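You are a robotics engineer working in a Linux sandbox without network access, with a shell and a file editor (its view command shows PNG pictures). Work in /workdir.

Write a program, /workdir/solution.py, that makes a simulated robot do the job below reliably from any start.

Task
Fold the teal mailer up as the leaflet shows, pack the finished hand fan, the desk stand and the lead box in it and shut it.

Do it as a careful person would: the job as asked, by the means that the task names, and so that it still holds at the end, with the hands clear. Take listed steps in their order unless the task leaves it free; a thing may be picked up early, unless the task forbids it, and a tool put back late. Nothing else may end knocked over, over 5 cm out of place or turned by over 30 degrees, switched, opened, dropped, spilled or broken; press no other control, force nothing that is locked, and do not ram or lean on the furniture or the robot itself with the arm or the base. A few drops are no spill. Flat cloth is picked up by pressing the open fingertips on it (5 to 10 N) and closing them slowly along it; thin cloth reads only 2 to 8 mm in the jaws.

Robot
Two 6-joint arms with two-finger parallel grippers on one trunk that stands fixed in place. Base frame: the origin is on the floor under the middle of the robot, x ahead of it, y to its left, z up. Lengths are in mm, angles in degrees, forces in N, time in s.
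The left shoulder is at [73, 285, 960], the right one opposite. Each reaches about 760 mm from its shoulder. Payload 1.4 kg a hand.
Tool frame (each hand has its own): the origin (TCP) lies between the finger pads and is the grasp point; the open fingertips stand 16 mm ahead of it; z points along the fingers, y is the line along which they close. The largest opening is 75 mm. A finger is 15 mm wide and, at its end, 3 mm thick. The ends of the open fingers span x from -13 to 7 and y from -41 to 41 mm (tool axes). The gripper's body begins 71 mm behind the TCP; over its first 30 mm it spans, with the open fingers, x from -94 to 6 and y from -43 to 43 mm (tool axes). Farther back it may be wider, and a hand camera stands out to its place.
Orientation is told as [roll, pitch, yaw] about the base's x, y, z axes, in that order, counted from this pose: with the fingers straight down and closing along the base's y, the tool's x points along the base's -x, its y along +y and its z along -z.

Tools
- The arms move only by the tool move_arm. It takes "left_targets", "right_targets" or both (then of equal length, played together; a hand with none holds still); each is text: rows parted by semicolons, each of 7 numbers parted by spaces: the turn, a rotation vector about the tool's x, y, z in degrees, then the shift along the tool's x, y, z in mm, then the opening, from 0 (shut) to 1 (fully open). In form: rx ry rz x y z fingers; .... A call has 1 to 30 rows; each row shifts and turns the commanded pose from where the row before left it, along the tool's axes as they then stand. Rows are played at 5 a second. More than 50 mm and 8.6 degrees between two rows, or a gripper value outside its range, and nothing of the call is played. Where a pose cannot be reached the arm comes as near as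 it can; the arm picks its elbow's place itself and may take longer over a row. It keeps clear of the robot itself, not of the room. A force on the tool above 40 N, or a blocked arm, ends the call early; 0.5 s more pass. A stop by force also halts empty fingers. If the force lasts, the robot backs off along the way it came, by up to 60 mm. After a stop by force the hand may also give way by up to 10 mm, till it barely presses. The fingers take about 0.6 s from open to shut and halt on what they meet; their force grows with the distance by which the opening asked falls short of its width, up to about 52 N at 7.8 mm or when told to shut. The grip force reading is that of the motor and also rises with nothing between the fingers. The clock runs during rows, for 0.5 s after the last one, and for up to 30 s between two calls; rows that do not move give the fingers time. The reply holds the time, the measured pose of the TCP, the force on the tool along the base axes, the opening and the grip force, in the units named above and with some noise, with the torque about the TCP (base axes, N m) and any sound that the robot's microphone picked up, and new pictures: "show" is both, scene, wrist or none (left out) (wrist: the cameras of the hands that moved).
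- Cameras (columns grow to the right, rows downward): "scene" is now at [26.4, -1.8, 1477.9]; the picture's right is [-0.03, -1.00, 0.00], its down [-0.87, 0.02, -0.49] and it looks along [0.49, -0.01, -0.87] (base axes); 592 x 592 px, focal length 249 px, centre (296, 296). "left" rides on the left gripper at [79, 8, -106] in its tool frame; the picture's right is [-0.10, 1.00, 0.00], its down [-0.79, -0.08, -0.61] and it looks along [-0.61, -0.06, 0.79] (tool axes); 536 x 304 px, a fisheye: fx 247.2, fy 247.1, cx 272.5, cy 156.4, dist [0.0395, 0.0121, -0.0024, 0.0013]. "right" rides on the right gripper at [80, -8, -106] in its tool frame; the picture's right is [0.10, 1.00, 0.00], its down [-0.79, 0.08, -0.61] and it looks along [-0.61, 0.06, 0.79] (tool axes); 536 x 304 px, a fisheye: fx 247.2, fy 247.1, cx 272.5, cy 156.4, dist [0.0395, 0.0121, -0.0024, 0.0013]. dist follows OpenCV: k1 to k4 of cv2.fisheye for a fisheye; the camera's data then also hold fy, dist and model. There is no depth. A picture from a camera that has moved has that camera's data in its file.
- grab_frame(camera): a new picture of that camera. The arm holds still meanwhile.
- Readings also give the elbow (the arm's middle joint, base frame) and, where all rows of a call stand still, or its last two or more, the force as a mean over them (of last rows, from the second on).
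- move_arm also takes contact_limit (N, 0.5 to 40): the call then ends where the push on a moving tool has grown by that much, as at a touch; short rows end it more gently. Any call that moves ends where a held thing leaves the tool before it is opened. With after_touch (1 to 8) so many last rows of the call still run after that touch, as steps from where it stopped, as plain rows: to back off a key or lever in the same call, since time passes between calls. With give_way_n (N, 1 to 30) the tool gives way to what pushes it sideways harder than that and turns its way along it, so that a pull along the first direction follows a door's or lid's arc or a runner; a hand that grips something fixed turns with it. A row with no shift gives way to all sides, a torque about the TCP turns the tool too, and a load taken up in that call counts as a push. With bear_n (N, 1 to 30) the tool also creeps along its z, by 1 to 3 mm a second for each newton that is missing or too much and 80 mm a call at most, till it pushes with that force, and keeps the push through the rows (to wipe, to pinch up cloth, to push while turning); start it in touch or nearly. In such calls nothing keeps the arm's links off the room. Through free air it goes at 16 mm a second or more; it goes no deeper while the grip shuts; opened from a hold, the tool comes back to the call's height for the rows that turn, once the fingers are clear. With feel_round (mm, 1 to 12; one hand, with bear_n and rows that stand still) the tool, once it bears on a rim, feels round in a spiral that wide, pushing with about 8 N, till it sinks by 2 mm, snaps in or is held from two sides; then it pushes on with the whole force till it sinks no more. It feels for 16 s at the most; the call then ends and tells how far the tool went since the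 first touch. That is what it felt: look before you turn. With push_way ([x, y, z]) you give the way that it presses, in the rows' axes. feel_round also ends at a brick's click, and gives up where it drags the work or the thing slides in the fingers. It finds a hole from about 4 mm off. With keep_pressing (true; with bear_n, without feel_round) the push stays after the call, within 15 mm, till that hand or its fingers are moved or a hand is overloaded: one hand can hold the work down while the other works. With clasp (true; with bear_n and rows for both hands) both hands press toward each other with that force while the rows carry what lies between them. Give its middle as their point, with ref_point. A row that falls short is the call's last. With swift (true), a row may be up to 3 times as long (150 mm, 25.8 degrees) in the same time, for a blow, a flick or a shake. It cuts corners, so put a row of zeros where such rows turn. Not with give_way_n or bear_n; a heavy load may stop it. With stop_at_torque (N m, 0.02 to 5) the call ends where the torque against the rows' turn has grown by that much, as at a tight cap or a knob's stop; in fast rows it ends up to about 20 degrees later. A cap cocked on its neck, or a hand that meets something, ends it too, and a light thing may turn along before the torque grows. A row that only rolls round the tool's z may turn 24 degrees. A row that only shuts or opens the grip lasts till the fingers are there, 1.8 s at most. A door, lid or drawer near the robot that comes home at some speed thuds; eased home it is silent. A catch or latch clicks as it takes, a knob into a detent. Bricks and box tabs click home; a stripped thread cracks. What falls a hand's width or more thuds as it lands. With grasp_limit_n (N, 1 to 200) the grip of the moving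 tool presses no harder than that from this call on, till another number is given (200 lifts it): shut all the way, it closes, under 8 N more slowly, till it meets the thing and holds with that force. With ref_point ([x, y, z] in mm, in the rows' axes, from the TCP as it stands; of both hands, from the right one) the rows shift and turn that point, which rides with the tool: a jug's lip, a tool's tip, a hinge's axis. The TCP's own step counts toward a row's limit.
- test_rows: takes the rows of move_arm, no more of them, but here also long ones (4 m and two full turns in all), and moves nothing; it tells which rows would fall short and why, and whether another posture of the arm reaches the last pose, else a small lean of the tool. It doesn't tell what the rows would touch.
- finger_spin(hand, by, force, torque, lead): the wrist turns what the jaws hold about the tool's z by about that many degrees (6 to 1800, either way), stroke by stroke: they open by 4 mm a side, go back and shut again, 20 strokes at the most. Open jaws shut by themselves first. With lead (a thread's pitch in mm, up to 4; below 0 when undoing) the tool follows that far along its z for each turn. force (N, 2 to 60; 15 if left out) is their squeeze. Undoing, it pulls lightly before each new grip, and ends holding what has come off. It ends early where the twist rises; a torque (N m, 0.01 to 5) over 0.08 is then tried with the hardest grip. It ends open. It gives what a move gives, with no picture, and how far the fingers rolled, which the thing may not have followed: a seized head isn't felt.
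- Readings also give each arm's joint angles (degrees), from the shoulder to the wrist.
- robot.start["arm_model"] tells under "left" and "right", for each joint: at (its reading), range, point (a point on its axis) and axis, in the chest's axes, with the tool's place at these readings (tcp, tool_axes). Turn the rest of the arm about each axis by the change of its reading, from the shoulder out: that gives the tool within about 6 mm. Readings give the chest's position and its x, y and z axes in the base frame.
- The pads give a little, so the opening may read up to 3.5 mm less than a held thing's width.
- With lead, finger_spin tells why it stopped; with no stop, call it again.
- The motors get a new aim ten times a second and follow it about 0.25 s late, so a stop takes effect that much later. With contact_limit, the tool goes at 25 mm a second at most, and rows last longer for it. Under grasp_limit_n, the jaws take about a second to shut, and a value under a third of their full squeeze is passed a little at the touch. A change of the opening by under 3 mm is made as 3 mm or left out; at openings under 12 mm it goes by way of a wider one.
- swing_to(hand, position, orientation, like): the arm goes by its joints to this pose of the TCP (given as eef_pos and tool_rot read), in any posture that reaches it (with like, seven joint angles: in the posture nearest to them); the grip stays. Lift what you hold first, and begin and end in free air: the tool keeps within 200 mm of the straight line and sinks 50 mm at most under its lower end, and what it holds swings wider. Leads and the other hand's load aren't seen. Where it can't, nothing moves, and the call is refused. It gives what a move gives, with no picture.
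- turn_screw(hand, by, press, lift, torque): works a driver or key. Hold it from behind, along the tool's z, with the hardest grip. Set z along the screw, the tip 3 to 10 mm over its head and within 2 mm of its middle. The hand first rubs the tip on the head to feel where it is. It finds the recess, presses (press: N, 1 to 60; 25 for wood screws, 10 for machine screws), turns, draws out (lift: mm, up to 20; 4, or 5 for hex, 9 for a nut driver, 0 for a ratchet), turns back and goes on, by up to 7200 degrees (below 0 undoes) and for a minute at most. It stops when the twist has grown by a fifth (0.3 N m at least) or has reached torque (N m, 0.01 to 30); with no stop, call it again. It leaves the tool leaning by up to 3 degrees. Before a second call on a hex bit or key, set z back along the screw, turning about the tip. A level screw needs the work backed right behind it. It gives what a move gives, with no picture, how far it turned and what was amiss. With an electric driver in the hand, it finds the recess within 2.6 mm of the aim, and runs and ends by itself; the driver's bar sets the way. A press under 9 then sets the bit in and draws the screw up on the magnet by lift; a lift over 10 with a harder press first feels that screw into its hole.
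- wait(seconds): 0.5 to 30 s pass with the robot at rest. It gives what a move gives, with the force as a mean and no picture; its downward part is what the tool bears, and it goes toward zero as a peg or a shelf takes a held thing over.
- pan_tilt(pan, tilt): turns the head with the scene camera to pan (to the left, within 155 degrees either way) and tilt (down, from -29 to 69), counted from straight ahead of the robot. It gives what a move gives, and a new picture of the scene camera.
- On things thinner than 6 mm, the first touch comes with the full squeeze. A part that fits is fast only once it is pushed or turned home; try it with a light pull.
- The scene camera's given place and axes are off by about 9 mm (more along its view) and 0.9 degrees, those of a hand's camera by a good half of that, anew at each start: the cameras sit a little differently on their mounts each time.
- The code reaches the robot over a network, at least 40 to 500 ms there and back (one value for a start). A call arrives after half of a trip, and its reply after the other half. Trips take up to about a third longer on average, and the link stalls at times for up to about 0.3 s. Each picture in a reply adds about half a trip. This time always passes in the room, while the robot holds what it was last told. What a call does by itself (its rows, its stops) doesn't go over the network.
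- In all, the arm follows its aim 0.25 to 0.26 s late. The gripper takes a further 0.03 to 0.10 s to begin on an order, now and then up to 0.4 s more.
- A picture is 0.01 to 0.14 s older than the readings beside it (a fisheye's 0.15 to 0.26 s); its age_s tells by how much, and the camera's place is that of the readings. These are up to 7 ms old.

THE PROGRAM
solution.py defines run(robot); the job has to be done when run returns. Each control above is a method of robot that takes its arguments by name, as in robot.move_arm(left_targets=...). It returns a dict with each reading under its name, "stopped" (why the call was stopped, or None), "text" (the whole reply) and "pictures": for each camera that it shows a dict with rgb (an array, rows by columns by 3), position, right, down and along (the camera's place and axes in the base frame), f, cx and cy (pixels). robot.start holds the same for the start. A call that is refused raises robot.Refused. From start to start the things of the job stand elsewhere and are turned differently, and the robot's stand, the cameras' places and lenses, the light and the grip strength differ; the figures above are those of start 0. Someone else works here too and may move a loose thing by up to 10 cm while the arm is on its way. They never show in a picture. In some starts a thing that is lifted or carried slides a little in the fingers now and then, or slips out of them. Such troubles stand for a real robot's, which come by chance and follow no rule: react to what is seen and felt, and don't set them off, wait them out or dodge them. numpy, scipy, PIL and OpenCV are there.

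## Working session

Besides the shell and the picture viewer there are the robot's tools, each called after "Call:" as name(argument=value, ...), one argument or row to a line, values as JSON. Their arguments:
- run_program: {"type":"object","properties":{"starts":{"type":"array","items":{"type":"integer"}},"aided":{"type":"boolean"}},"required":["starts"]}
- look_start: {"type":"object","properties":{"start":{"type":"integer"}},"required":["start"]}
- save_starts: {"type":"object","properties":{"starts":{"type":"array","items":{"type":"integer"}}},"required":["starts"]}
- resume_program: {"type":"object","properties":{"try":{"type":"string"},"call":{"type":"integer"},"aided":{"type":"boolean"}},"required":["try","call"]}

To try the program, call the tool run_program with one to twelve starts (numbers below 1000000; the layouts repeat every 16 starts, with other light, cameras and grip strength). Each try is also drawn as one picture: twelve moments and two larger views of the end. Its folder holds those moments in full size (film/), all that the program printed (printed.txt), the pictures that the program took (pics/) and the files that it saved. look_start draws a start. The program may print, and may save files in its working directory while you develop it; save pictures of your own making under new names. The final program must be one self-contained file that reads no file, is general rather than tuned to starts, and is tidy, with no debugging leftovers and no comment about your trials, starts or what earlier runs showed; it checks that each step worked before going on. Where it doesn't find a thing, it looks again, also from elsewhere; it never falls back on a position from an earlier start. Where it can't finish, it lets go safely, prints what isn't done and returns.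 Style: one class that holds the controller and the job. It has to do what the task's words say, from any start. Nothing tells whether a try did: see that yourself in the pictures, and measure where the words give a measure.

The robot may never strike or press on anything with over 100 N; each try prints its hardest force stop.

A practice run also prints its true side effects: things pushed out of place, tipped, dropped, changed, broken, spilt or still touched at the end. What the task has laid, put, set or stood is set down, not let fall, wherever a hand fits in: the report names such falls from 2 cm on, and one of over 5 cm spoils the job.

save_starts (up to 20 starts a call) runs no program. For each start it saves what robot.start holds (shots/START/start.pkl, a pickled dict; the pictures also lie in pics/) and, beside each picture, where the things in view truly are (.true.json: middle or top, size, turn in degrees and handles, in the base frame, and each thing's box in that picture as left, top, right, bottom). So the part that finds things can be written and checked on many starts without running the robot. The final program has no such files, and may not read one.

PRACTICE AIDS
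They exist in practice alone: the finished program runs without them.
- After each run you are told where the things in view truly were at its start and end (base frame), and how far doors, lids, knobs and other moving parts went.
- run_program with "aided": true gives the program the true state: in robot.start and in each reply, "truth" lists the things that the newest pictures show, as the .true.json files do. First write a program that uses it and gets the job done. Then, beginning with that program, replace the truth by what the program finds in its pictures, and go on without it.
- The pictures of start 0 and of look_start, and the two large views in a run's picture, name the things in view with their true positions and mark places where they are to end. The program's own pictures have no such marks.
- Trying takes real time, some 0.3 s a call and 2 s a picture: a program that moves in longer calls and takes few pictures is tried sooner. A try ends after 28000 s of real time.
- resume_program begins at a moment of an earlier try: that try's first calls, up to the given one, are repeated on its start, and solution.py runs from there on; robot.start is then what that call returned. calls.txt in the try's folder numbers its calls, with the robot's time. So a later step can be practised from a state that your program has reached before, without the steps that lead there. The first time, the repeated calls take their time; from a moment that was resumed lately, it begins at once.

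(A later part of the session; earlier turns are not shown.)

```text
truly, at the start (base frame, mm): teal mailer middle [316.0, 75.0, 741.0], turned -104.0 degrees; finished hand fan middle [578.0, 304.0, 762.0], turned -161.0 degrees; teal mailer inside top [320.0, 74.0, 743.0], turned -104.0 degrees; desk stand middle [557.0, -233.0, 753.0], turned 45.0 degrees; lead box middle [379.0, -192.0, 751.0], turned 150.0 degrees; teal mailer right wall top middle [273.0, -101.0, 741.0], turned to 0.0 degrees (shut 90.0, open 0.0); teal mailer right inner wall middle [265.0, -136.0, 741.0], turned to 0.0 degrees (shut 90.0, open 0.0); teal mailer right outer wall middle [281.0, -66.0, 741.0], turned to 0.0 degrees (shut 90.0, open 0.0); teal mailer right back ear middle [376.0, -82.0, 741.0], turned to 0.0 degrees (shut 90.0, open 0.0); teal mailer front wall middle [222.0, 98.0, 741.0], turned to 0.0 degrees (shut 90.0, open 0.0); teal mailer left outer wall middle [350.0, 217.0, 741.0], turned to 0.0 degrees (shut 90.0, open 0.0); teal mailer right front ear middle [191.0, -37.0, 741.0], turned to -0.0 degrees (shut 90.0, open 0.0); teal mailer left front ear middle [256.0, 233.0, 741.0], turned to -0.0 degrees (shut 90.0, open 0.0); teal mailer left wall top middle [359.0, 252.0, 741.0], turned to 0.0 degrees (shut 90.0, open 0.0); teal mailer right lid wing middle [473.0, -93.0, 741.0], turned to 0.0 degrees (shut 90.0, open 0.0); teal mailer back wall middle [410.0, 53.0, 741.0], turned to -0.0 degrees (shut 90.0, open 0.0)
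truly, at the end (base frame, mm): teal mailer middle [384.0, 110.0, 741.0], turned -117.0 degrees; finished hand fan middle [377.0, 128.0, 765.0], turned -120.0 degrees; teal mailer inside top [387.0, 108.0, 743.0], turned -117.0 degrees; desk stand middle [453.0, 152.0, 756.0], turned 64.0 degrees; lead box middle [402.0, 54.0, 754.0], turned -113.0 degrees; folded orange t-shirt middle [403.0, -492.0, 769.0], turned -90.0 degrees; folded orange t-shirt middle [414.0, -488.0, 749.0], turned -92.0 degrees; teal mailer left front ear middle [402.0, 224.0, 773.0], turned to 89.6 degrees (shut 90.0, open 0.0); black charging lead middle [329.0, 663.0, 742.0]; teal mailer left wall top middle [434.0, 208.0, 807.0], turned to 79.6 degrees (shut 90.0, open 0.0); teal mailer left lid wing middle [467.0, 187.0, 870.0], turned to 80.0 degrees (shut 90.0, open 0.0); teal mailer left outer wall middle [435.0, 211.0, 774.0], turned to 89.7 degrees (shut 90.0, open 0.0); teal mailer left inner wall middle [432.0, 205.0, 776.0], turned to 99.6 degrees (shut 90.0, open 0.0); teal mailer front wall middle [326.0, 139.0, 774.0], turned to 89.5 degrees (shut 90.0, open 0.0); narrow black plug middle [451.0, 638.0, 745.0], turned -90.0 degrees; teal mailer tuck flap middle [419.0, 92.0, 946.0], turned to 60.1 degrees (shut 90.0, open 0.0)
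truly, parts that move: teal mailer right wall top turns from 90 (shut) to 0 (open) degrees: 0 at the start, 0 to 92.3 on the way, 82 at the end; teal mailer right inner wall turns from 90 (shut) to 0 (open) degrees: 0 at the start, 0 to 113.9 on the way, 97.3 at the end; teal mailer right outer wall turns from 90 (shut) to 0 (open) degrees: 0 at the start, 0 to 90.5 on the way, 89.6 at the end; teal mailer right back ear turns from 90 (shut) to 0 (open) degrees: 0 at the start, -33.8 to 141.5 on the way, 89.6 at the end; teal mailer front wall turns from 90 (shut) to 0 (open) degrees: 0 at the start, 0 to 107.6 on the way, 89.5 at the end; teal mailer left outer wall turns from 90 (shut) to 0 (open) degrees: 0 at the start, -1.8 to 90.5 on the way, 89.7 at the end; teal mailer right front ear turns from 90 (shut) to 0 (open) degrees: -0 at the start, -0 to 163.7 on the way, 89.6 at the end; teal mailer left front ear turns from 90 (shut) to 0 (open) degrees: -0 at the start, -0 to 169.9 on the way, 89.6 at the end

start 9: the program ran to its end; ended at 1020 s after 564 calls; force stops 0; side effects: none; picture: runs/084_start9/film.png
truly, at the start (base frame, mm): teal mailer middle [369.0, 54.0, 741.0], turned -67.0 degrees; finished hand fan middle [542.0, 347.0, 762.0], turned 111.0 degrees; teal mailer inside top [373.0, 56.0, 743.0], turned -67.0 degrees; desk stand middle [287.0, -256.0, 753.0], turned 124.0 degrees; lead box middle [595.0, -168.0, 751.0], turned 179.0 degrees; teal mailer left outer wall middle [311.0, 188.0, 741.0], turned to 0.0 degrees (shut 90.0, open 0.0); teal mailer right front ear middle [337.0, -111.0, 741.0], turned to -0.0 degrees (shut 90.0, open 0.0); teal mailer left front ear middle [227.0, 143.0, 741.0], turned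 to -0.0 degrees (shut 90.0, open 0.0); teal mailer front wall middle [281.0, 16.0, 741.0], turned to 0.0 degrees (shut 90.0, open 0.0); teal mailer left wall top middle [297.0, 221.0, 741.0], turned to 0.0 degrees (shut 90.0, open 0.0); teal mailer left inner wall middle [283.0, 253.0, 741.0], turned to 0.0 degrees (shut 90.0, open 0.0); teal mailer left back ear middle [401.0, 219.0, 741.0], turned to 0.0 degrees (shut 90.0, open 0.0); teal mailer back wall middle [458.0, 93.0, 741.0], turned to -0.0 degrees (shut 90.0, open 0.0); teal mailer right outer wall middle [427.0, -80.0, 741.0], turned to 0.0 degrees (shut 90.0, open 0.0); teal mailer right wall top middle [442.0, -113.0, 741.0], turned to 0.0 degrees (shut 90.0, open 0.0); teal mailer right inner wall middle [456.0, -145.0, 741.0], turned to 0.0 degrees (shut 90.0, open 0.0)
truly, at the end (base frame, mm): folded orange t-shirt middle [410.0, -488.0, 769.0], turned -96.0 degrees; folded orange t-shirt middle [419.0, -492.0, 749.0], turned -96.0 degrees; black charging lead middle [329.0, 663.0, 742.0]; narrow black plug middle [451.0, 638.0, 745.0], turned -90.0 degrees; teal mailer right wall top middle [434.0, -125.0, 807.0], turned to 80.1 degrees (shut 90.0, open 0.0); teal mailer right outer wall middle [434.0, -129.0, 774.0], turned to 89.7 degrees (shut 90.0, open 0.0); teal mailer right inner wall middle [434.0, -122.0, 776.0], turned to 99.1 degrees (shut 90.0, open 0.0); teal mailer left wall top middle [427.0, 95.0, 807.0], turned to 81.7 degrees (shut 90.0, open 0.0); teal mailer left outer wall middle [427.0, 98.0, 774.0], turned to 89.6 degrees (shut 90.0, open 0.0); teal mailer left inner wall middle [427.0, 91.0, 775.0], turned to 97.6 degrees (shut 90.0, open 0.0)
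truly, parts that move: teal mailer left outer wall turns from 90 (shut) to 0 (open) degrees: 0 at the start, -5 to 90.5 on the way, 89.6 at the end; teal mailer right front ear turns from 90 (shut) to 0 (open) degrees: -0 at the start, -0 to 164.4 on the way, 89.6 at the end; teal mailer left front ear turns from 90 (shut) to 0 (open) degrees: -0 at the start, -0 to 160.2 on the way, 89.6 at the end; teal mailer front wall turns from 90 (shut) to 0 (open) degrees: 0 at the start, 0 to 108.1 on the way, 89.2 at the end; teal mailer left wall top turns from 90 (shut) to 0 (open) degrees: 0 at the start, 0 to 92.4 on the way, 81.7 at the end; teal mailer left inner wall turns from 90 (shut) to 0 (open) degrees: 0 at the start, 0 to 112.1 on the way, 97.6 at the end; teal mailer left back ear turns from 90 (shut) to 0 (open) degrees: 0 at the start, -26.9 to 168.8 on the way, 89.6 at the end; teal mailer back wall turns from 90 (shut) to 0 (open) degrees: -0 at the start, -0 to 92.1 on the way, 91.2 at the end

start 11: the program ran to its end; ended at 973 s after 610 calls; force stops 0; side effects: none; picture: runs/084_start11/film.png
truly, at the start (base frame, mm): teal mailer middle [356.0, -35.0, 741.0], turned -70.0 degrees; finished hand fan middle [655.0, 382.0, 762.0], turned 68.0 degrees; teal mailer inside top [360.0, -34.0, 743.0], turned -70.0 degrees; desk stand middle [266.0, -300.0, 753.0], turned -37.0 degrees; lead box middle [560.0, -206.0, 751.0], turned 32.0 degrees; teal mailer left outer wall middle [305.0, 101.0, 741.0], turned to 0.0 degrees (shut 90.0, open 0.0); teal mailer left wall top middle [292.0, 135.0, 741.0], turned to 0.0 degrees (shut 90.0, open 0.0); teal mailer right outer wall middle [407.0, -172.0, 741.0], turned to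 0.0 degrees (shut 90.0, open 0.0); teal mailer right front ear middle [315.0, -199.0, 741.0], turned to -0.0 degrees (shut 90.0, open 0.0); teal mailer right wall top middle [420.0, -206.0, 741.0], turned to 0.0 degrees (shut 90.0, open 0.0); teal mailer left back ear middle [397.0, 128.0, 741.0], turned to 0.0 degrees (shut 90.0, open 0.0); teal mailer left front ear middle [218.0, 61.0, 741.0], turned to -0.0 degrees (shut 90.0, open 0.0); teal mailer left inner wall middle [280.0, 168.0, 741.0], turned to 0.0 degrees (shut 90.0, open 0.0); teal mailer right inner wall middle [432.0, -239.0, 741.0], turned to 0.0 degrees (shut 90.0, open 0.0); teal mailer front wall middle [266.0, -69.0, 741.0], turned to 0.0 degrees (shut 90.0, open 0.0); teal mailer back wall middle [446.0, -2.0, 741.0], turned to -0.0 degrees (shut 90.0, open 0.0)
truly, at the end (base frame, mm): folded orange t-shirt middle [410.0, -524.0, 769.0], turned -89.0 degrees; folded orange t-shirt middle [416.0, -532.0, 749.0], turned -91.0 degrees; black charging lead middle [329.0, 613.0, 742.0]; narrow black plug middle [451.0, 588.0, 745.0], turned -90.0 degrees; wide black plug middle [452.0, 636.0, 745.0], turned -90.0 degrees; teal mailer right wall top middle [444.0, -155.0, 807.0], turned to 80.0 degrees (shut 90.0, open 0.0); teal mailer right outer wall middle [444.0, -158.0, 774.0], turned to 89.7 degrees (shut 90.0, open 0.0); teal mailer right inner wall middle [444.0, -151.0, 776.0], turned to 99.3 degrees (shut 90.0, open 0.0); teal mailer left wall top middle [432.0, 65.0, 807.0], turned to 80.2 degrees (shut 90.0, open 0.0); teal mailer front wall middle [374.0, -48.0, 774.0], turned to 89.2 degrees (shut 90.0, open 0.0); pink and blue fan jig middle [599.0, 593.0, 770.0], turned -90.0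 degrees; teal mailer left outer wall middle [432.0, 69.0, 774.0], turned to 89.7 degrees (shut 90.0, open 0.0)
truly, parts that move: teal mailer left outer wall turns from 90 (shut) to 0 (open) degrees: 0 at the start, -1.6 to 90.6 on the way, 89.7 at the end; teal mailer left wall top turns from 90 (shut) to 0 (open) degrees: 0 at the start, 0 to 92.6 on the way, 80.2 at the end; teal mailer right outer wall turns from 90 (shut) to 0 (open) degrees: 0 at the start, 0 to 90.4 on the way, 89.7 at the end; teal mailer right front ear turns from 90 (shut) to 0 (open) degrees: -0 at the start, -0 to 172 on the way, 89.6 at the end; teal mailer right wall top turns from 90 (shut) to 0 (open) degrees: 0 at the start, 0 to 93.2 on the way, 80 at the end; teal mailer left back ear turns from 90 (shut) to 0 (open) degrees: 0 at the start, -45.7 to 166.7 on the way, 89.6 at the end; teal mailer left front ear turns from 90 (shut) to 0 (open) degrees: -0 at the start, -0 to 169.5 on the way, 89.6 at the end; teal mailer left inner wall turns from 90 (shut) to 0 (open) degrees: 0 at the start, 0 to 112.8 on the way, 99.1 at the end

start 13: the program ran to its end; ended at 769 s after 460 calls; force stops 0; side effects: none; picture: runs/084_start13/film.png
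truly, at the start (base frame, mm): teal mailer middle [353.0, 143.0, 741.0], turned -79.0 degrees; finished hand fan middle [528.0, 488.0, 762.0], turned 8.0 degrees; teal mailer inside top [357.0, 144.0, 743.0], turned -79.0 degrees; desk stand middle [396.0, -185.0, 753.0], turned -11.0 degrees; lead box middle [501.0, -160.0, 751.0], turned 47.0 degrees; teal mailer right front ear middle [285.0, -11.0, 741.0], turned to -0.0 degrees (shut 90.0, open 0.0); teal mailer right outer wall middle [380.0, 0.0, 741.0], turned to 0.0 degrees (shut 90.0, open 0.0); teal mailer right wall top middle [387.0, -35.0, 741.0], turned to 0.0 degrees (shut 90.0, open 0.0); teal mailer right inner wall middle [394.0, -70.0, 741.0], turned to 0.0 degrees (shut 90.0, open 0.0); teal mailer front wall middle [258.0, 125.0, 741.0], turned to 0.0 degrees (shut 90.0, open 0.0); teal mailer left outer wall middle [325.0, 287.0, 741.0], turned to 0.0 degrees (shut 90.0, open 0.0); teal mailer left wall top middle [319.0, 322.0, 741.0], turned to 0.0 degrees (shut 90.0, open 0.0); teal mailer left front ear middle [233.0, 262.0, 741.0], turned to -0.0 degrees (shut 90.0, open 0.0); teal mailer left inner wall middle [312.0, 357.0, 741.0], turned to 0.0 degrees (shut 90.0, open 0.0); teal mailer left back ear middle [420.0, 297.0, 741.0], turned to 0.0 degrees (shut 90.0, open 0.0); teal mailer right back ear middle [472.0, 25.0, 741.0], turned to 0.0 degrees (shut 90.0, open 0.0)
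truly, at the end (base frame, mm): teal mailer middle [472.0, -162.0, 741.0], turned -63.0 degrees; finished hand fan middle [450.0, -172.0, 765.0], turned -64.0 degrees; desk stand middle [483.0, -100.0, 756.0], turned 117.0 degrees; lead box middle [526.0, -185.0, 754.0], turned 116.0 degrees; folded orange t-shirt middle [402.0, -437.0, 769.0], turned -92.0 degrees; folded orange t-shirt middle [413.0, -439.0, 749.0], turned -93.0 degrees; teal mailer front wall middle [415.0, -191.0, 774.0], turned to 89.5 degrees (shut 90.0, open 0.0); black charging lead middle [329.0, 713.0, 742.0]; teal mailer right wall top middle [522.0, -260.0, 807.0], turned to 82.0 degrees (shut 90.0, open 0.0); teal mailer right inner wall middle [520.0, -257.0, 775.0], turned to 97.4 degrees (shut 90.0, open 0.0); teal mailer right lid wing middle [556.0, -240.0, 870.0], turned to 77.0 degrees (shut 90.0, open 0.0); teal mailer tuck flap middle [505.0, -145.0, 945.0], turned to 60.8 degrees (shut 90.0, open 0.0); narrow black plug middle [451.0, 688.0, 745.0], turned -90.0 degrees; teal mailer left front ear middle [391.0, -80.0, 773.0], turned to 89.6 degrees (shut 90.0, open 0.0); teal mailer lid middle [529.0, -133.0, 869.0], turned to 0.9 degrees (shut 90.0, open 0.0); teal mailer left wall top middle [423.0, -64.0, 807.0], turned to 81.0 degrees (shut 90.0, open 0.0)
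truly, parts that move: teal mailer right front ear turns from 90 (shut) to 0 (open) degrees: -0 at the start, -0 to 159.2 on the way, 89.6 at the end; teal mailer right outer wall turns from 90 (shut) to 0 (open) degrees: 0 at the start, 0 to 90.4 on the way, 89.6 at the end; teal mailer right wall top turns from 90 (shut) to 0 (open) degrees: 0 at the start, 0 to 91.9 on the way, 82 at the end; teal mailer right inner wall turns from 90 (shut) to 0 (open) degrees: 0 at the start, 0 to 111.1 on the way, 97.4 at the end; teal mailer front wall turns from 90 (shut) to 0 (open) degrees: 0 at the start, 0 to 108 on the way, 89.5 at the end; teal mailer left outer wall turns from 90 (shut) to 0 (open) degrees: 0 at the start, -0.2 to 90.4 on the way, 89.6 at the end; teal mailer left wall top turns from 90 (shut) to 0 (open) degrees: 0 at the start, 0 to 92.1 on the way, 81 at the end; teal mailer left front ear turns from 90 (shut) to 0 (open) degrees: -0 at the start, -0 to 155 on the way, 89.6 at the end

start 15: the program ran to its end; ended at 793 s after 487 calls; force stops 0; side effects: none; picture: runs/084_start15/film.png
truly, at the start (base frame, mm): teal mailer middle [362.0, -72.0, 741.0], turned -90.0 degrees; finished hand fan middle [521.0, 265.0, 762.0], turned -39.0 degrees; teal mailer inside top [366.0, -72.0, 743.0], turned -90.0 degrees; desk stand middle [258.0, -361.0, 753.0], turned -4.0 degrees; lead box middle [552.0, -306.0, 751.0], turned 95.0 degrees; teal mailer left front ear middle [267.0, 67.0, 741.0], turned to -0.0 degrees (shut 90.0, open 0.0); teal mailer left outer wall middle [362.0, 74.0, 741.0], turned to 0.0 degrees (shut 90.0, open 0.0); teal mailer front wall middle [266.0, -72.0, 741.0], turned to 0.0 degrees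 (shut 90.0, open 0.0); teal mailer left wall top middle [363.0, 110.0, 741.0], turned to 0.0 degrees (shut 90.0, open 0.0); teal mailer right outer wall middle [361.0, -218.0, 741.0], turned to 0.0 degrees (shut 90.0, open 0.0); teal mailer right wall top middle [361.0, -254.0, 741.0], turned to 0.0 degrees (shut 90.0, open 0.0); teal mailer right front ear middle [266.0, -211.0, 741.0], turned to -0.0 degrees (shut 90.0, open 0.0); teal mailer left inner wall middle [363.0, 145.0, 741.0], turned to 0.0 degrees (shut 90.0, open 0.0); teal mailer right inner wall middle [361.0, -289.0, 741.0], turned to 0.0 degrees (shut 90.0, open 0.0); teal mailer right back ear middle [457.0, -211.0, 741.0], turned to 0.0 degrees (shut 90.0, open 0.0); teal mailer left back ear middle [458.0, 66.0, 741.0], turned to 0.0 degrees (shut 90.0, open 0.0)
truly, at the end (base frame, mm): teal mailer middle [465.0, 128.0, 741.0], turned -119.0 degrees; finished hand fan middle [441.0, 138.0, 765.0], turned -119.0 degrees; teal mailer inside top [468.0, 126.0, 743.0], turned -119.0 degrees; desk stand middle [526.0, 165.0, 756.0], turned 55.0 degrees; lead box middle [480.0, 72.0, 754.0], turned 60.0 degrees; black charging lead middle [329.0, 563.0, 742.0]; folded orange t-shirt middle [404.0, -585.0, 769.0], turned -91.0 degrees; folded orange t-shirt middle [415.0, -584.0, 749.0], turned -92.0 degrees; narrow black plug middle [451.0, 538.0, 745.0], turned -90.0 degrees; wide black plug middle [452.0, 586.0, 745.0], turned -90.0 degrees; teal mailer left front ear middle [487.0, 242.0, 773.0], turned to 89.6 degrees (shut 90.0, open 0.0); teal mailer front wall middle [409.0, 160.0, 774.0], turned to 89.5 degrees (shut 90.0, open 0.0); teal mailer left wall top middle [518.0, 225.0, 807.0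], turned to 81.8 degrees (shut 90.0, open 0.0); teal mailer left outer wall middle [520.0, 228.0, 774.0], turned to 89.6 degrees (shut 90.0, open 0.0); narrow yellow plug middle [451.0, 673.0, 745.0], turned -90.0 degrees; teal mailer left inner wall middle [517.0, 221.0, 775.0], turned to 97.5 degrees (shut 90.0, open 0.0)
truly, parts that move: teal mailer left front ear turns from 90 (shut) to 0 (open) degrees: -0 at the start, -0.1 to 161.8 on the way, 89.6 at the end; teal mailer left outer wall turns from 90 (shut) to 0 (open) degrees: 0 at the start, 0 to 90.5 on the way, 89.6 at the end; teal mailer front wall turns from 90 (shut) to 0 (open) degrees: 0 at the start, 0 to 108.2 on the way, 89.5 at the end; teal mailer left wall top turns from 90 (shut) to 0 (open) degrees: 0 at the start, 0 to 93 on the way, 81.8 at the end; teal mailer right outer wall turns from 90 (shut) to 0 (open) degrees: 0 at the start, -1.2 to 90.5 on the way, 89.6 at the end; teal mailer right wall top turns from 90 (shut) to 0 (open) degrees: 0 at the start, 0 to 92.9 on the way, 81.9 at the end; teal mailer right front ear turns from 90 (shut) to 0 (open) degrees: -0 at the start, -0 to 161.5 on the way, 89.6 at the end; teal mailer left inner wall turns from 90 (shut) to 0 (open) degrees: 0 at the start, -0.1 to 113.6 on the way, 97.5 at the end

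start 10: the program ran to its end; ended at 824 s after 580 calls; force stops 0; side effects: none; picture: runs/084_start10/film.png
truly, at the start (base frame, mm): teal mailer middle [395.0, 107.0, 741.0], turned -100.0 degrees; finished hand fan middle [456.0, 464.0, 762.0], turned -155.0 degrees; teal mailer inside top [399.0, 107.0, 743.0], turned -100.0 degrees; desk stand middle [418.0, -201.0, 753.0], turned -65.0 degrees; lead box middle [625.0, -131.0, 751.0], turned 55.0 degrees; teal mailer left front ear middle [324.0, 260.0, 741.0], turned to -0.0 degrees (shut 90.0, open 0.0); teal mailer right front ear middle [277.0, -13.0, 741.0], turned to -0.0 degrees (shut 90.0, open 0.0); teal mailer left outer wall middle [419.0, 251.0, 741.0], turned to 0.0 degrees (shut 90.0, open 0.0); teal mailer front wall middle [300.0, 123.0, 741.0], turned to 0.0 degrees (shut 90.0, open 0.0); teal mailer right wall top middle [364.0, -72.0, 741.0], turned to 0.0 degrees (shut 90.0, open 0.0); teal mailer right inner wall middle [358.0, -107.0, 741.0], turned to 0.0 degrees (shut 90.0, open 0.0); teal mailer right outer wall middle [370.0, -37.0, 741.0], turned to 0.0 degrees (shut 90.0, open 0.0); teal mailer left wall top middle [425.0, 286.0, 741.0], turned to 0.0 degrees (shut 90.0, open 0.0); teal mailer left inner wall middle [431.0, 321.0, 741.0], turned to 0.0 degrees (shut 90.0, open 0.0); teal mailer left back ear middle [512.0, 228.0, 741.0], turned to 0.0 degrees (shut 90.0, open 0.0); teal mailer right back ear middle [465.0, -45.0, 741.0], turned to 0.0 degrees (shut 90.0, open 0.0)
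truly, at the end (base frame, mm): folded orange t-shirt middle [457.0, -439.0, 769.0], turned -90.0 degrees; folded orange t-shirt middle [465.0, -438.0, 749.0], turned -92.0 degrees; teal mailer left wall top middle [413.0, 145.0, 807.0], turned to 84.1 degrees (shut 90.0, open 0.0); teal mailer left outer wall middle [413.0, 149.0, 774.0], turned to 89.6 degrees (shut 90.0, open 0.0); teal mailer left inner wall middle [414.0, 142.0, 775.0], turned to 95.2 degrees (shut 90.0, open 0.0); black charging lead middle [379.0, 713.0, 742.0]; teal mailer right wall top middle [421.0, -75.0, 807.0], turned to 81.1 degrees (shut 90.0, open 0.0); narrow black plug middle [501.0, 688.0, 745.0], turned -90.0 degrees; teal mailer right outer wall middle [421.0, -78.0, 774.0], turned to 89.6 degrees (shut 90.0, open 0.0); teal mailer right inner wall middle [420.0, -71.0, 776.0], turned to 98.2 degrees (shut 90.0, open 0.0)
truly, parts that move: teal mailer left front ear turns from 90 (shut) to 0 (open) degrees: -0 at the start, -0 to 149.7 on the way, 89.6 at the end; teal mailer right front ear turns from 90 (shut) to 0 (open) degrees: -0 at the start, -0 to 152.7 on the way, 89.6 at the end; teal mailer left outer wall turns from 90 (shut) to 0 (open) degrees: 0 at the start, -2.1 to 90.4 on the way, 89.6 at the end; teal mailer front wall turns from 90 (shut) to 0 (open) degrees: 0 at the start, 0 to 108 on the way, 89.2 at the end; teal mailer right wall top turns from 90 (shut) to 0 (open) degrees: 0 at the start, 0 to 91.3 on the way, 81.1 at the end; teal mailer right inner wall turns from 90 (shut) to 0 (open) degrees: 0 at the start, 0 to 114.2 on the way, 98.2 at the end; teal mailer right outer wall turns from 90 (shut) to 0 (open) degrees: 0 at the start, -0.8 to 90.4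 on the way, 89.6 at the end; teal mailer left wall top turns from 90 (shut) to 0 (open) degrees: 0 at the start, 0 to 90.9 on the way, 84.1 at the end

start 14: the program ran to its end; ended at 747 s after 485 calls; force stops 0; side effects: none; picture: runs/084_start14/film.png
truly, at the start (base frame, mm): teal mailer middle [298.0, -44.0, 741.0], turned -62.0 degrees; finished hand fan middle [479.0, 287.0, 762.0], turned 12.0 degrees; teal mailer inside top [301.0, -42.0, 743.0], turned -62.0 degrees; desk stand middle [414.0, -341.0, 753.0], turned 155.0 degrees; lead box middle [528.0, -286.0, 751.0], turned 22.0 degrees; teal mailer left outer wall middle [230.0, 85.0, 741.0], turned to 0.0 degrees (shut 90.0, open 0.0); teal mailer left back ear middle [317.0, 123.0, 741.0], turned to 0.0 degrees (shut 90.0, open 0.0); teal mailer left wall top middle [213.0, 117.0, 741.0], turned to 0.0 degrees (shut 90.0, open 0.0); teal mailer back wall middle [383.0, 1.0, 741.0], turned to -0.0 degrees (shut 90.0, open 0.0); teal mailer left front ear middle [149.0, 35.0, 741.0], turned to -0.0 degrees (shut 90.0, open 0.0); teal mailer left inner wall middle [197.0, 148.0, 741.0], turned to 0.0 degrees (shut 90.0, open 0.0); teal mailer front wall middle [212.0, -89.0, 741.0], turned to 0.0 degrees (shut 90.0, open 0.0); teal mailer left lid wing middle [409.0, 157.0, 741.0], turned to 0.0 degrees (shut 90.0, open 0.0); teal mailer lid middle [467.0, 45.0, 741.0], turned to -0.0 degrees (shut 90.0, open 0.0); folded orange t-shirt middle [360.0, -574.0, 769.0], turned -89.0 degrees; folded orange t-shirt middle [366.0, -582.0, 749.0], turned -91.0 degrees
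truly, at the end (base frame, mm): teal mailer middle [455.0, 124.0, 741.0], turned -115.0 degrees; finished hand fan middle [436.0, 142.0, 765.0], turned -117.0 degrees; teal mailer inside top [458.0, 122.0, 743.0], turned -115.0 degrees; desk stand middle [513.0, 159.0, 756.0], turned -112.0 degrees; lead box middle [473.0, 69.0, 754.0], turned 67.0 degrees; black charging lead middle [279.0, 563.0, 742.0]; folded orange t-shirt middle [360.0, -574.0, 769.0], turned -89.0 degrees; folded orange t-shirt middle [366.0, -582.0, 749.0], turned -91.0 degrees; narrow black plug middle [401.0, 538.0, 745.0], turned -90.0 degrees; wide black plug middle [402.0, 586.0, 745.0], turned -90.0 degrees; teal mailer left front ear middle [470.0, 239.0, 773.0], turned to 89.6 degrees (shut 90.0, open 0.0); teal mailer left wall top middle [502.0, 224.0, 807.0], turned to 80.7 degrees (shut 90.0, open 0.0); teal mailer front wall middle [397.0, 151.0, 774.0], turned to 89.5 degrees (shut 90.0, open 0.0); teal mailer left outer wall middle [503.0, 227.0, 774.0], turned to 89.6 degrees (shut 90.0, open 0.0); teal mailer left inner wall middle [500.0, 220.0, 776.0], turned to 98.6 degrees (shut 90.0, open 0.0); teal mailer left lid wing middle [536.0, 204.0, 870.0], turned to 78.7 degrees (shut 90.0, open 0.0)
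truly, parts that move: teal mailer left outer wall turns from 90 (shut) to 0 (open) degrees: 0 at the start, 0 to 90.4 on the way, 89.6 at the end; teal mailer left back ear turns from 90 (shut) to 0 (open) degrees: 0 at the start, -45.3 to 146.7 on the way, 89.6 at the end; teal mailer left wall top turns from 90 (shut) to 0 (open) degrees: 0 at the start, 0 to 92.6 on the way, 80.7 at the end; teal mailer back wall turns from 90 (shut) to 0 (open) degrees: -0 at the start, -0.1 to 90.6 on the way, 90.1 at the end; teal mailer left front ear turns from 90 (shut) to 0 (open) degrees: -0 at the start, -0 to 167.2 on the way, 89.6 at the end; teal mailer left inner wall turns from 90 (shut) to 0 (open) degrees: 0 at the start, 0 to 111.5 on the way, 98.6 at the end; teal mailer front wall turns from 90 (shut) to 0 (open) degrees: 0 at the start, 0 to 107.6 on the way, 89.5 at the end; teal mailer left lid wing turns from 90 (shut) to 0 (open) degrees: 0 at the start, -15.1 to 142.9 on the way, 78.7 at the end

start 5: the program ran to its end; ended at 456 s after 327 calls; force stops 0; side effects: none; picture: runs/084_start5/film.png
truly, at the start (base frame, mm): teal mailer middle [382.0, 16.0, 741.0], turned -84.0 degrees; finished hand fan middle [464.0, 368.0, 762.0], turned 22.0 degrees; teal mailer inside top [386.0, 16.0, 743.0], turned -84.0 degrees; desk stand middle [654.0, -219.0, 753.0], turned -115.0 degrees; lead box middle [561.0, -212.0, 751.0], turned -129.0 degrees; teal mailer left front ear middle [272.0, 143.0, 741.0], turned to -0.0 degrees (shut 90.0, open 0.0); teal mailer front wall middle [286.0, 5.0, 741.0], turned to 0.0 degrees (shut 90.0, open 0.0); teal mailer left outer wall middle [365.0, 161.0, 741.0], turned to 0.0 degrees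 (shut 90.0, open 0.0); teal mailer left wall top middle [361.0, 196.0, 741.0], turned to 0.0 degrees (shut 90.0, open 0.0); teal mailer left inner wall middle [357.0, 232.0, 741.0], turned to 0.0 degrees (shut 90.0, open 0.0); folded orange t-shirt middle [460.0, -524.0, 769.0], turned -89.0 degrees; folded orange t-shirt middle [466.0, -532.0, 749.0], turned -91.0 degrees; teal mailer left back ear middle [461.0, 164.0, 741.0], turned to 0.0 degrees (shut 90.0, open 0.0); teal mailer right front ear middle [303.0, -133.0, 741.0], turned to -0.0 degrees (shut 90.0, open 0.0); teal mailer back wall middle [478.0, 27.0, 741.0], turned to -0.0 degrees (shut 90.0, open 0.0); teal mailer right outer wall middle [398.0, -129.0, 741.0], turned to 0.0 degrees (shut 90.0, open 0.0)
truly, at the end (base frame, mm): teal mailer middle [385.0, 50.0, 741.0], turned -88.0 degrees; finished hand fan middle [522.0, 395.0, 762.0], turned -89.0 degrees; teal mailer inside top [389.0, 50.0, 743.0], turned -88.0 degrees; desk stand middle [654.0, -219.0, 753.0], turned -115.0 degrees; lead box middle [561.0, -212.0, 751.0], turned -129.0 degrees; folded orange t-shirt middle [460.0, -524.0, 769.0], turned -89.0 degrees; black charging lead middle [379.0, 613.0, 742.0]; folded orange t-shirt middle [466.0, -532.0, 749.0], turned -91.0 degrees; teal mailer left lid wing middle [446.0, 178.0, 870.0], turned to -0.9 degrees (shut 90.0, open 0.0); teal mailer left wall top middle [381.0, 160.0, 807.0], turned to 78.2 degrees (shut 90.0, open 0.0); teal mailer left front ear middle [346.0, 159.0, 773.0], turned to 89.6 degrees (shut 90.0, open 0.0); teal mailer left outer wall middle [381.0, 163.0, 774.0], turned to 89.7 degrees (shut 90.0, open 0.0); teal mailer left inner wall middle [381.0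, 156.0, 776.0], turned to 101.1 degrees (shut 90.0, open 0.0); narrow black plug middle [501.0, 588.0, 745.0], turned -90.0 degrees; wide black plug middle [502.0, 636.0, 745.0], turned -90.0 degrees; teal mailer right lid wing middle [454.0, -74.0, 870.0], turned to -0.2 degrees (shut 90.0, open 0.0)
truly, parts that move: teal mailer left front ear turns from 90 (shut) to 0 (open) degrees: -0 at the start, -0 to 168.4 on the way, 89.6 at the end; teal mailer front wall turns from 90 (shut) to 0 (open) degrees: 0 at the start, 0 to 108.4 on the way, 89.8 at the end; teal mailer left outer wall turns from 90 (shut) to 0 (open) degrees: 0 at the start, -0.1 to 90.5 on the way, 89.7 at the end; teal mailer left wall top turns from 90 (shut) to 0 (open) degrees: 0 at the start, 0 to 92.6 on the way, 78.2 at the end; teal mailer left inner wall turns from 90 (shut) to 0 (open) degrees: 0 at the start, 0 to 113.6 on the way, 101.1 at the end; teal mailer left back ear turns from 90 (shut) to 0 (open) degrees: 0 at the start, -34 to 167.3 on the way, 89.6 at the end; teal mailer right front ear turns from 90 (shut) to 0 (open) degrees: -0 at the start, -0 to 169.6 on the way, 89.6 at the end; teal mailer back wall turns from 90 (shut) to 0 (open) degrees: -0 at the start, -0 to 92.1 on the way, 87.6 at the end
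```

```bash
cd /workdir; ls runs | tail -15; cat dev/f.sh; for s in 0 4 5; do echo "== $s"; tail -n 25 runs/084_start$s/log.txt | cut -c1-220; done
```

```text
083_start2
083_start3
083_start5
083_start7
084_start0
084_start10
084_start11
084_start13
084_start14
084_start15
084_start4
084_start5
084_start6
084_start8
084_start9
#!/bin/bash
# f.sh RUNDIR FROM TO [drop-regex] : log between two patterns, short
awk -v a="$2" -v b="$3" '$0~a{p=1} p{print} p&&$0~b{exit}' /workdir/runs/$1/log.txt | sed -E "s/ (${4:-liw|riw|low|row|lwt|rwt|lfe|rfe|lbe|rbe|bw|fw|tabl|tabr})=[-0-9.,]+//g; s/ +/ /g; s/\[ /[/g; s/(-?[0-9]+)\.[0-9]? /\1 /g; s/(-?[0-9]+)\.[0-9]? ?\]/\1]/g; s/ r=[0-9.]+//; s/ 74[0-2] / /" | cut -c1-${W:-170}
== 0
[88 160s] aside: l [-151.9  537.5  201.2] e=[-3.6 -3.5 -2.8] r=2.8 F=[0.2 0.2 0.6] o=75.0 | box 402 -107 741 2 0  
aside hand fan (0, -5, -15) [640.  227.7 740. ] [520. 340. 740.] 105
  spot[90] hand fan left [601.4 197.   95.2] d= [-34.  -26.1] -0.8 q 0.66 0.15
  spot[93] hand fan scene [639.6 227.5  95.3] d= [4.2 4.4] -0.7 q 0.94 0.07
[94 171s] aside: l [-153.   537.7  201.2] e=[-4.6 -3.2 -2.8] r=2.9 F=[ 1.3 -0.3 -0.1] o=75.0 | box 402 -107 741 2 0  
aside hand fan (0, -5, -15) [639.6 227.5 740. ] [520. 340. 740.] 105
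  spot[96] hand fan left [600.9 196.5  94.8] d= [-34.5 -26.6] -1.2 q 0.66 0.15
  spot[99] hand fan scene [639.6 227.5  95.3] d= [4.2 4.4] -0.7 q 0.94 0.07
[100 182s] aside: l [-152.   537.6  201.7] e=[-3.7 -3.3 -2.3] r=2.7 F=[ 1.  -0.8  1. ] o=75.0 | box 402 -107 741 2 0  
aside hand fan (0, -5, -15) [639.6 227.5 740. ] [520. 340. 740.] 105
  spot[102] hand fan left [602.8 197.2  95.3] d= [-32.6 -25.9] -0.7 q 0.66 0.16
  spot[105] hand fan scene [639.6 227.5  95.4] d= [4.2 4.3] -0.6 q 0.94 0.06
[106 194s] aside: l [-152.8  538.2  200.4] e=[-4.5 -2.7 -3.6] r=2.9 F=[ 1.1 -0.   0.1] o=75.0 | box 402 -107 741 2 0  
aside hand fan (0, -5, -15) [639.6 227.5 740. ] [520. 340. 740.] 105
  spot[108] hand fan left [590.6 211.7  90.3] d= [-44.8 -11.4] -5.7 q 0.64 0.13
  spot[111] hand fan scene [639.6 227.5  95.4] d= [4.2 4.4] -0.6 q 0.94 0.07
[112 206s] aside: l [-152.3  537.   200.3] e=[-4.  -4.  -3.7] r=2.8 F=[ 1.2  0.8 -0.2] o=75.0 | box 402 -107 741 2 0  
aside hand fan (0, -5, -15) [639.6 227.5 740. ] [520. 340. 740.] 105
  spot[114] hand fan left [606.  195.9  96.1] d= [-29.4 -27.2] 0.1 q 0.66 0.15
  spot[117] hand fan scene [639.5 227.5  95.3] d= [4.1 4.4] -0.7 q 0.94 0.06
[118 217s] aside: l [-158.7  536.6  197.9] e=[-10.3  -4.3  -6.1] r=2.1 F=[ 0.1  0.2 -0.8] o=75.0 | box 402 -107 741 2 0  
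Stopped: there is no room to fold the mailer. Not done: find the mailer and make room for it; fold up the back and front walls; fold in the ears and the side walls; pack the desk stand, the lead box and the hand fan; tuc
[125 228s] end: l [-148.3  541.3  199.7] e=[ 0.   0.4 -4.3] r=0.7 F=[-0.2 -0.1  0.9] o=75.0 | box 402 -107 741 2 0  
   items {' fan': (244, 322, 22, 94, 0), 'tand': (65, -302, 13, -53, 0), ' box': (163, -296, 11, 173, 0)}
== MARK end call 125 t 228.0
== 4
  spot[411] lead box right [ 425.1 -367.4  178.3] d= [ 4.  -2.1] 0.3 q 0.79 0.04
  # 412 stopped in row 9 (right hand): the force on the tool changed by as much as was asked; the commanded pose now lies on the row's line, as far along as t
  spot[416] lead box scene [ 422.4 -372.2  177.5] d= [ 1.3 -6.9] -0.5 q 0.81 0.05
  spot[418] lead box right [ 426.2 -367.3  178.3] d= [ 5.1 -2. ] 0.3 q 0.78 0.03
  # 419 stopped in row 9 (right hand): the force on the tool changed by as much as was asked; the commanded pose now lies on the row's line, as far along as t
  spot[423] lead box scene [ 422.5 -372.3  177.9] d= [ 1.3 -7. ] -0.1 q 0.82 0.05
  spot[425] lead box right [ 427.2 -367.1  178. ] d= [ 6.1 -1.8] 0.0 q 0.79 0.03
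  # 426 stopped in row 9 (right hand): the force on the tool changed by as much as was asked; the commanded pose now lies on the row's line, as far along as t
  spot[430] lead box scene [ 422.7 -372.   177.8] d= [ 1.6 -6.7] -0.2 q 0.82 0.05
  spot[432] lead box right [ 424.9 -367.3  178.3] d= [ 3.8 -2. ] 0.3 q 0.79 0.03
  # 433 stopped in row 9 (right hand): the force on the tool changed by as much as was asked; the commanded pose now lies on the row's line, as far along as t
  spot[437] lead box scene [ 422.7 -372.1  177.6] d= [ 1.5 -6.8] -0.4 q 0.81 0.05
  spot[439] lead box right [ 426.6 -366.8  178.4] d= [ 5.4 -1.5] 0.4 q 0.79 0.03
  # 440 stopped in row 9 (right hand): the force on the tool changed by as much as was asked; the commanded pose now lies on the row's line, as far along as t
  spot[444] lead box scene [ 422.5 -372.2  177.6] d= [ 1.4 -6.9] -0.4 q 0.81 0.05
  spot[446] lead box right [ 429.5 -366.7  178. ] d= [ 8.3 -1.4] 0.0 q 0.79 0.04
  # 447 stopped in row 9 (right hand): the force on the tool changed by as much as was asked; the commanded pose now lies on the row's line, as far along as t
  spot[451] lead box scene [ 422.7 -372.2  177.2] d= [ 1.5 -6.9] -0.8 q 0.81 0.05
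  spot[453] lead box right [ 425.2 -368.   178.2] d= [ 4.1 -2.7] 0.2 q 0.79 0.03
  # 454 stopped in row 9 (right hand): the force on the tool changed by as much as was asked; the commanded pose now lies on the row's line, as far along as t
  spot[458] lead box scene [ 422.5 -371.9  177.6] d= [ 1.4 -6.6] -0.4 q 0.82 0.05
Stopped: the lead box could not be packed. Not done: pack the desk stand, the lead box and the hand fan; tuck in the wings and the flap and shut the lid.
[465 713s] end: l [-133.   387.4  202. ] e=[ 0.9 -0.5 -2. ] r=0.9 F=[1.3 1.1 0.7] o=75.1 | box 379 46 741 1 0 lfe=90 liw=99 low=90 lwt=81 rwing=-3  tabl=105.9,0.7 tabr=105.8,0.4
   items {' fan': (148, 345, 22, -92, 0), 'tand': (40, 49, 16, 93, 0), ' box': (35, -412, 11, 177, 0)}
== MARK end call 465 t 712.7
== 5
[268 397s] 65: l [-21.8 141.6 110.4] e=[ 0.2 -1.2  0.3] r=1.1 F=[ 2.8  2.8 -0.3] o=0.0 | box 384 48 741 2 0 fw=90 lbe=96 lfe=97 liw=6 low=71 lwt=7 rfe=90 riw=96 row=90 rwt=84  tabr=107.2,0.1
  grip says [381.8  50.2 740. ] 1.7
[272 401s] 90: l [-27.6  89.6  95.5] e=[-6.5 -4.9  1.7] r=2.4 F=[-2.5  0.5  2.7] o=37.9 | box 384 48 741 2 0 fw=90 lbe=96 lfe=97 liw=14 low=90 lwt=42 rfe=90 riw=96 row=90 rwt=84  tabr=107.2,0.1
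[275 403s] over: l [-28.5  95.2  73. ] e=[-5.2 -6.8 -4.9] r=2.4 F=[-1.2  0.9  0.8] o=75.0 | box 384 48 741 2 0 fw=90 lbe=95 lfe=97 liw=12 low=84 lwt=93 rfe=90 riw=96 row=90 rwt=84  tabr=107.2,0.1
[278 405s] astride: l [-29.6 108.1  52.8] e=[-6.6  3.6 -2.8] r=1.7 F=[-0.5 -1.4  2.4] o=71.1 | box 384 48 741 2 0 fw=90 lbe=92 lfe=93 liw=58 low=86 lwt=75 rfe=90 riw=96 row=90 rwt=84  tabr=107.2,0.1
[281 407s] closing: l [-24.9 106.3  24.9] e=[-2.9 -1.7  0.9] r=0.2 F=[-0.5 -1.9  3.8] o=17.1 | box 385 47 741 2 0 fw=90 lbe=92 lfe=92 liw=98 low=90 lwt=73 rbe=90 rfe=90 riw=96 row=90 rwt=84  tabl=96.4,2.2 tabr=107.2,0.1
[283 409s] squeezed: l [-24.6 109.1  25. ] e=[-2.6 -0.9  1. ] r=0.5 F=[ 1.1 -1.2  5.8] o=8.3 | box 386 46 741 1 0 fw=90 lbe=90 lfe=90 liw=113 low=90 lwt=67 rbe=90 rfe=90 riw=96 row=90 rwt=84  tabl=107.1,2.2 tabr=107.1,0.
[286 412s] pressed 13 0: l [-25.6 110.8  18. ] e=[-3.6  0.8 -7. ] r=0.2 F=[ 0.2 -1.7 16.3] o=9.2 | box 386 46 741 1 0 fw=90 lbe=90 lfe=90 liw=101 low=90 lwt=79 rbe=90 rfe=90 riw=96 row=90 rwt=85  tabl=107.1,0.8 tabr=107.
[288 413s] pressed 9.5 0: l [-24.9 110.3  15.2] e=[-2.9  0.3 -9.8] r=0.1 F=[ 2.  -3.2 12.3] o=9.2 | box 386 46 741 1 0 fw=90 lbe=90 lfe=90 liw=100 low=90 lwt=80 rbe=90 rfe=90 riw=96 row=90 rwt=85  tabl=107.0,0.7 tabr=107
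[290 414s] pressed 7 0: l [-28.6 110.7   8.7] e=[ -6.6   0.7 -16.3] r=0.8 F=[ 3.7 -4.1  7.3] o=9.5 | box 385 47 741 2 0 fw=90 lbe=90 lfe=90 liw=100 low=90 lwt=80 rbe=90 rfe=90 riw=96 row=90 rwt=85  tabl=107.2,0.6 tabr=10
[292 417s] relaxed: l [-29.7 109.4   9.6] e=[-1.1 -1.2  0.9] r=0.4 F=[-0.8 -1.   7.3] o=8.5 | box 385 47 741 2 0 fw=90 lbe=90 lfe=90 liw=100 low=90 lwt=80 rbe=90 rfe=90 riw=96 row=90 rwt=85  tabl=107.2,0.6 tabr=107.2,0.1
[297 423s] pressed 13 0: l [-26.1 110.6  32.1] e=[-4.1  0.6 -6.8] r=0.3 F=[ 1.9 -2.8 15.7] o=9.2 | box 385 48 741 2 0 fw=90 lbe=90 lfe=90 liw=102 low=90 lwt=79 rbe=90 rfe=90 riw=96 row=90 rwt=85  tabl=107.1,0.8 tabr=107.
[299 425s] pressed 9.5 0: l [-25.3 109.9  29.2] e=[-3.3 -0.1 -9.6] r=0.5 F=[ 1.9 -4.  12.4] o=9.4 | box 385 48 741 2 0 fw=90 lbe=90 lfe=90 liw=102 low=90 lwt=79 rbe=90 rfe=90 riw=96 row=90 rwt=85  tabl=107.1,0.8 tabr=107
[301 426s] pressed 7 0: l [-25.2 109.8  28.5] e=[ -3.2  -0.2 -10.3] r=0.5 F=[ 2.2 -5.2 11.6] o=9.2 | box 385 48 741 2 0 fw=90 lbe=90 lfe=90 liw=102 low=90 lwt=79 rbe=90 rfe=90 riw=96 row=90 rwt=85  tabl=107.1,0.8 tabr=10
[303 427s] pressed 5 0: l [-28.3 110.3  22.3] e=[ -6.3   0.3 -16.5] r=1.0 F=[ 3.2 -4.6  6.9] o=9.7 | box 384 49 741 2 0 fw=90 lbe=90 lfe=90 liw=101 low=90 lwt=80 rbe=90 rfe=90 riw=96 row=90 rwt=85  tabl=107.1,0.7 tabr=10
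[305 429s] relaxed: l [-29.8 111.4  23.1] e=[-1.5  1.1  0.8] r=0.6 F=[-2.   0.9  8.6] o=8.5 | box 384 49 741 2 0 fw=90 lbe=90 lfe=90 liw=101 low=90 lwt=80 rbe=90 rfe=90 riw=96 row=90 rwt=85  tabl=107.2,0.7 tabr=107.2,0.1
[310 436s] pressed 13 0: l [-25.  111.1  33.9] e=[-3.   1.1 -4.2] r=0.5 F=[-0.1 -2.5 15.6] o=9.2 | box 384 49 741 2 0 fw=90 lbe=90 lfe=90 liw=102 low=90 lwt=79 rbe=90 rfe=90 riw=96 row=90 rwt=85  tabl=107.1,0.8 tabr=107.
[312 437s] pressed 9.5 0: l [-25.3 111.1  29.5] e=[-3.3  1.1 -8.5] r=0.8 F=[ 1.4 -2.6 13.1] o=9.4 | box 384 49 741 2 0 fw=90 lbe=90 lfe=90 liw=101 low=90 lwt=79 rbe=90 rfe=90 riw=96 row=90 rwt=85  tabl=107.0,0.8 tabr=107
[314 438s] pressed 7 0: l [-27.3 111.2  25. ] e=[ -5.3   1.2 -13. ] r=1.0 F=[ 1.3 -5.1  7.2] o=9.7 | box 384 49 741 2 0 fw=90 lbe=90 lfe=90 liw=101 low=90 lwt=79 rbe=90 rfe=90 riw=96 row=90 rwt=85  tabl=107.1,0.8 tabr=10
[316 439s] pressed 5 0: l [-27.7 111.2  24.1] e=[ -5.7   1.2 -14. ] r=1.1 F=[ 2.7 -4.   5.7] o=9.5 | box 384 49 741 2 0 fw=90 lbe=90 lfe=90 liw=101 low=90 lwt=79 rbe=90 rfe=90 riw=96 row=90 rwt=85  tabl=107.1,0.8 tabr=10
[318 442s] relaxed: l [-28.4 112.2  25.6] e=[-0.7  1.   1.5] r=0.5 F=[-0.4  0.6  8. ] o=8.5 | box 384 49 741 2 0 fw=90 lbe=90 lfe=90 liw=101 low=90 lwt=79 rbe=90 rfe=90 riw=96 row=90 rwt=85  tabl=107.1,0.8 tabr=107.2,0.1
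Stopped: the tabs of the left side wall do not click home. Not done: fold in the ears and the side walls; pack the desk stand, the lead box and the hand fan; tuck in the wings and the flap and shut the lid.
[327 456s] end: l [-132.8  383.2  205.2] e=[-2.5 -0.7  1.2] r=0.8 F=[-1.2 -1.  -2.2] o=75.0 | box 385 50 741 2 0 lbe=90 lfe=90 liw=101 low=90 lwt=78  tabl=105.9,0.9 tabr=105.9,0.3
   items {' fan': (149, 340, 22, -91, 0), 'tand': (259, -278, 13, -117, 0), ' box': (167, -268, 11, -131, 0)}
== MARK end call 327 t 455.6
```

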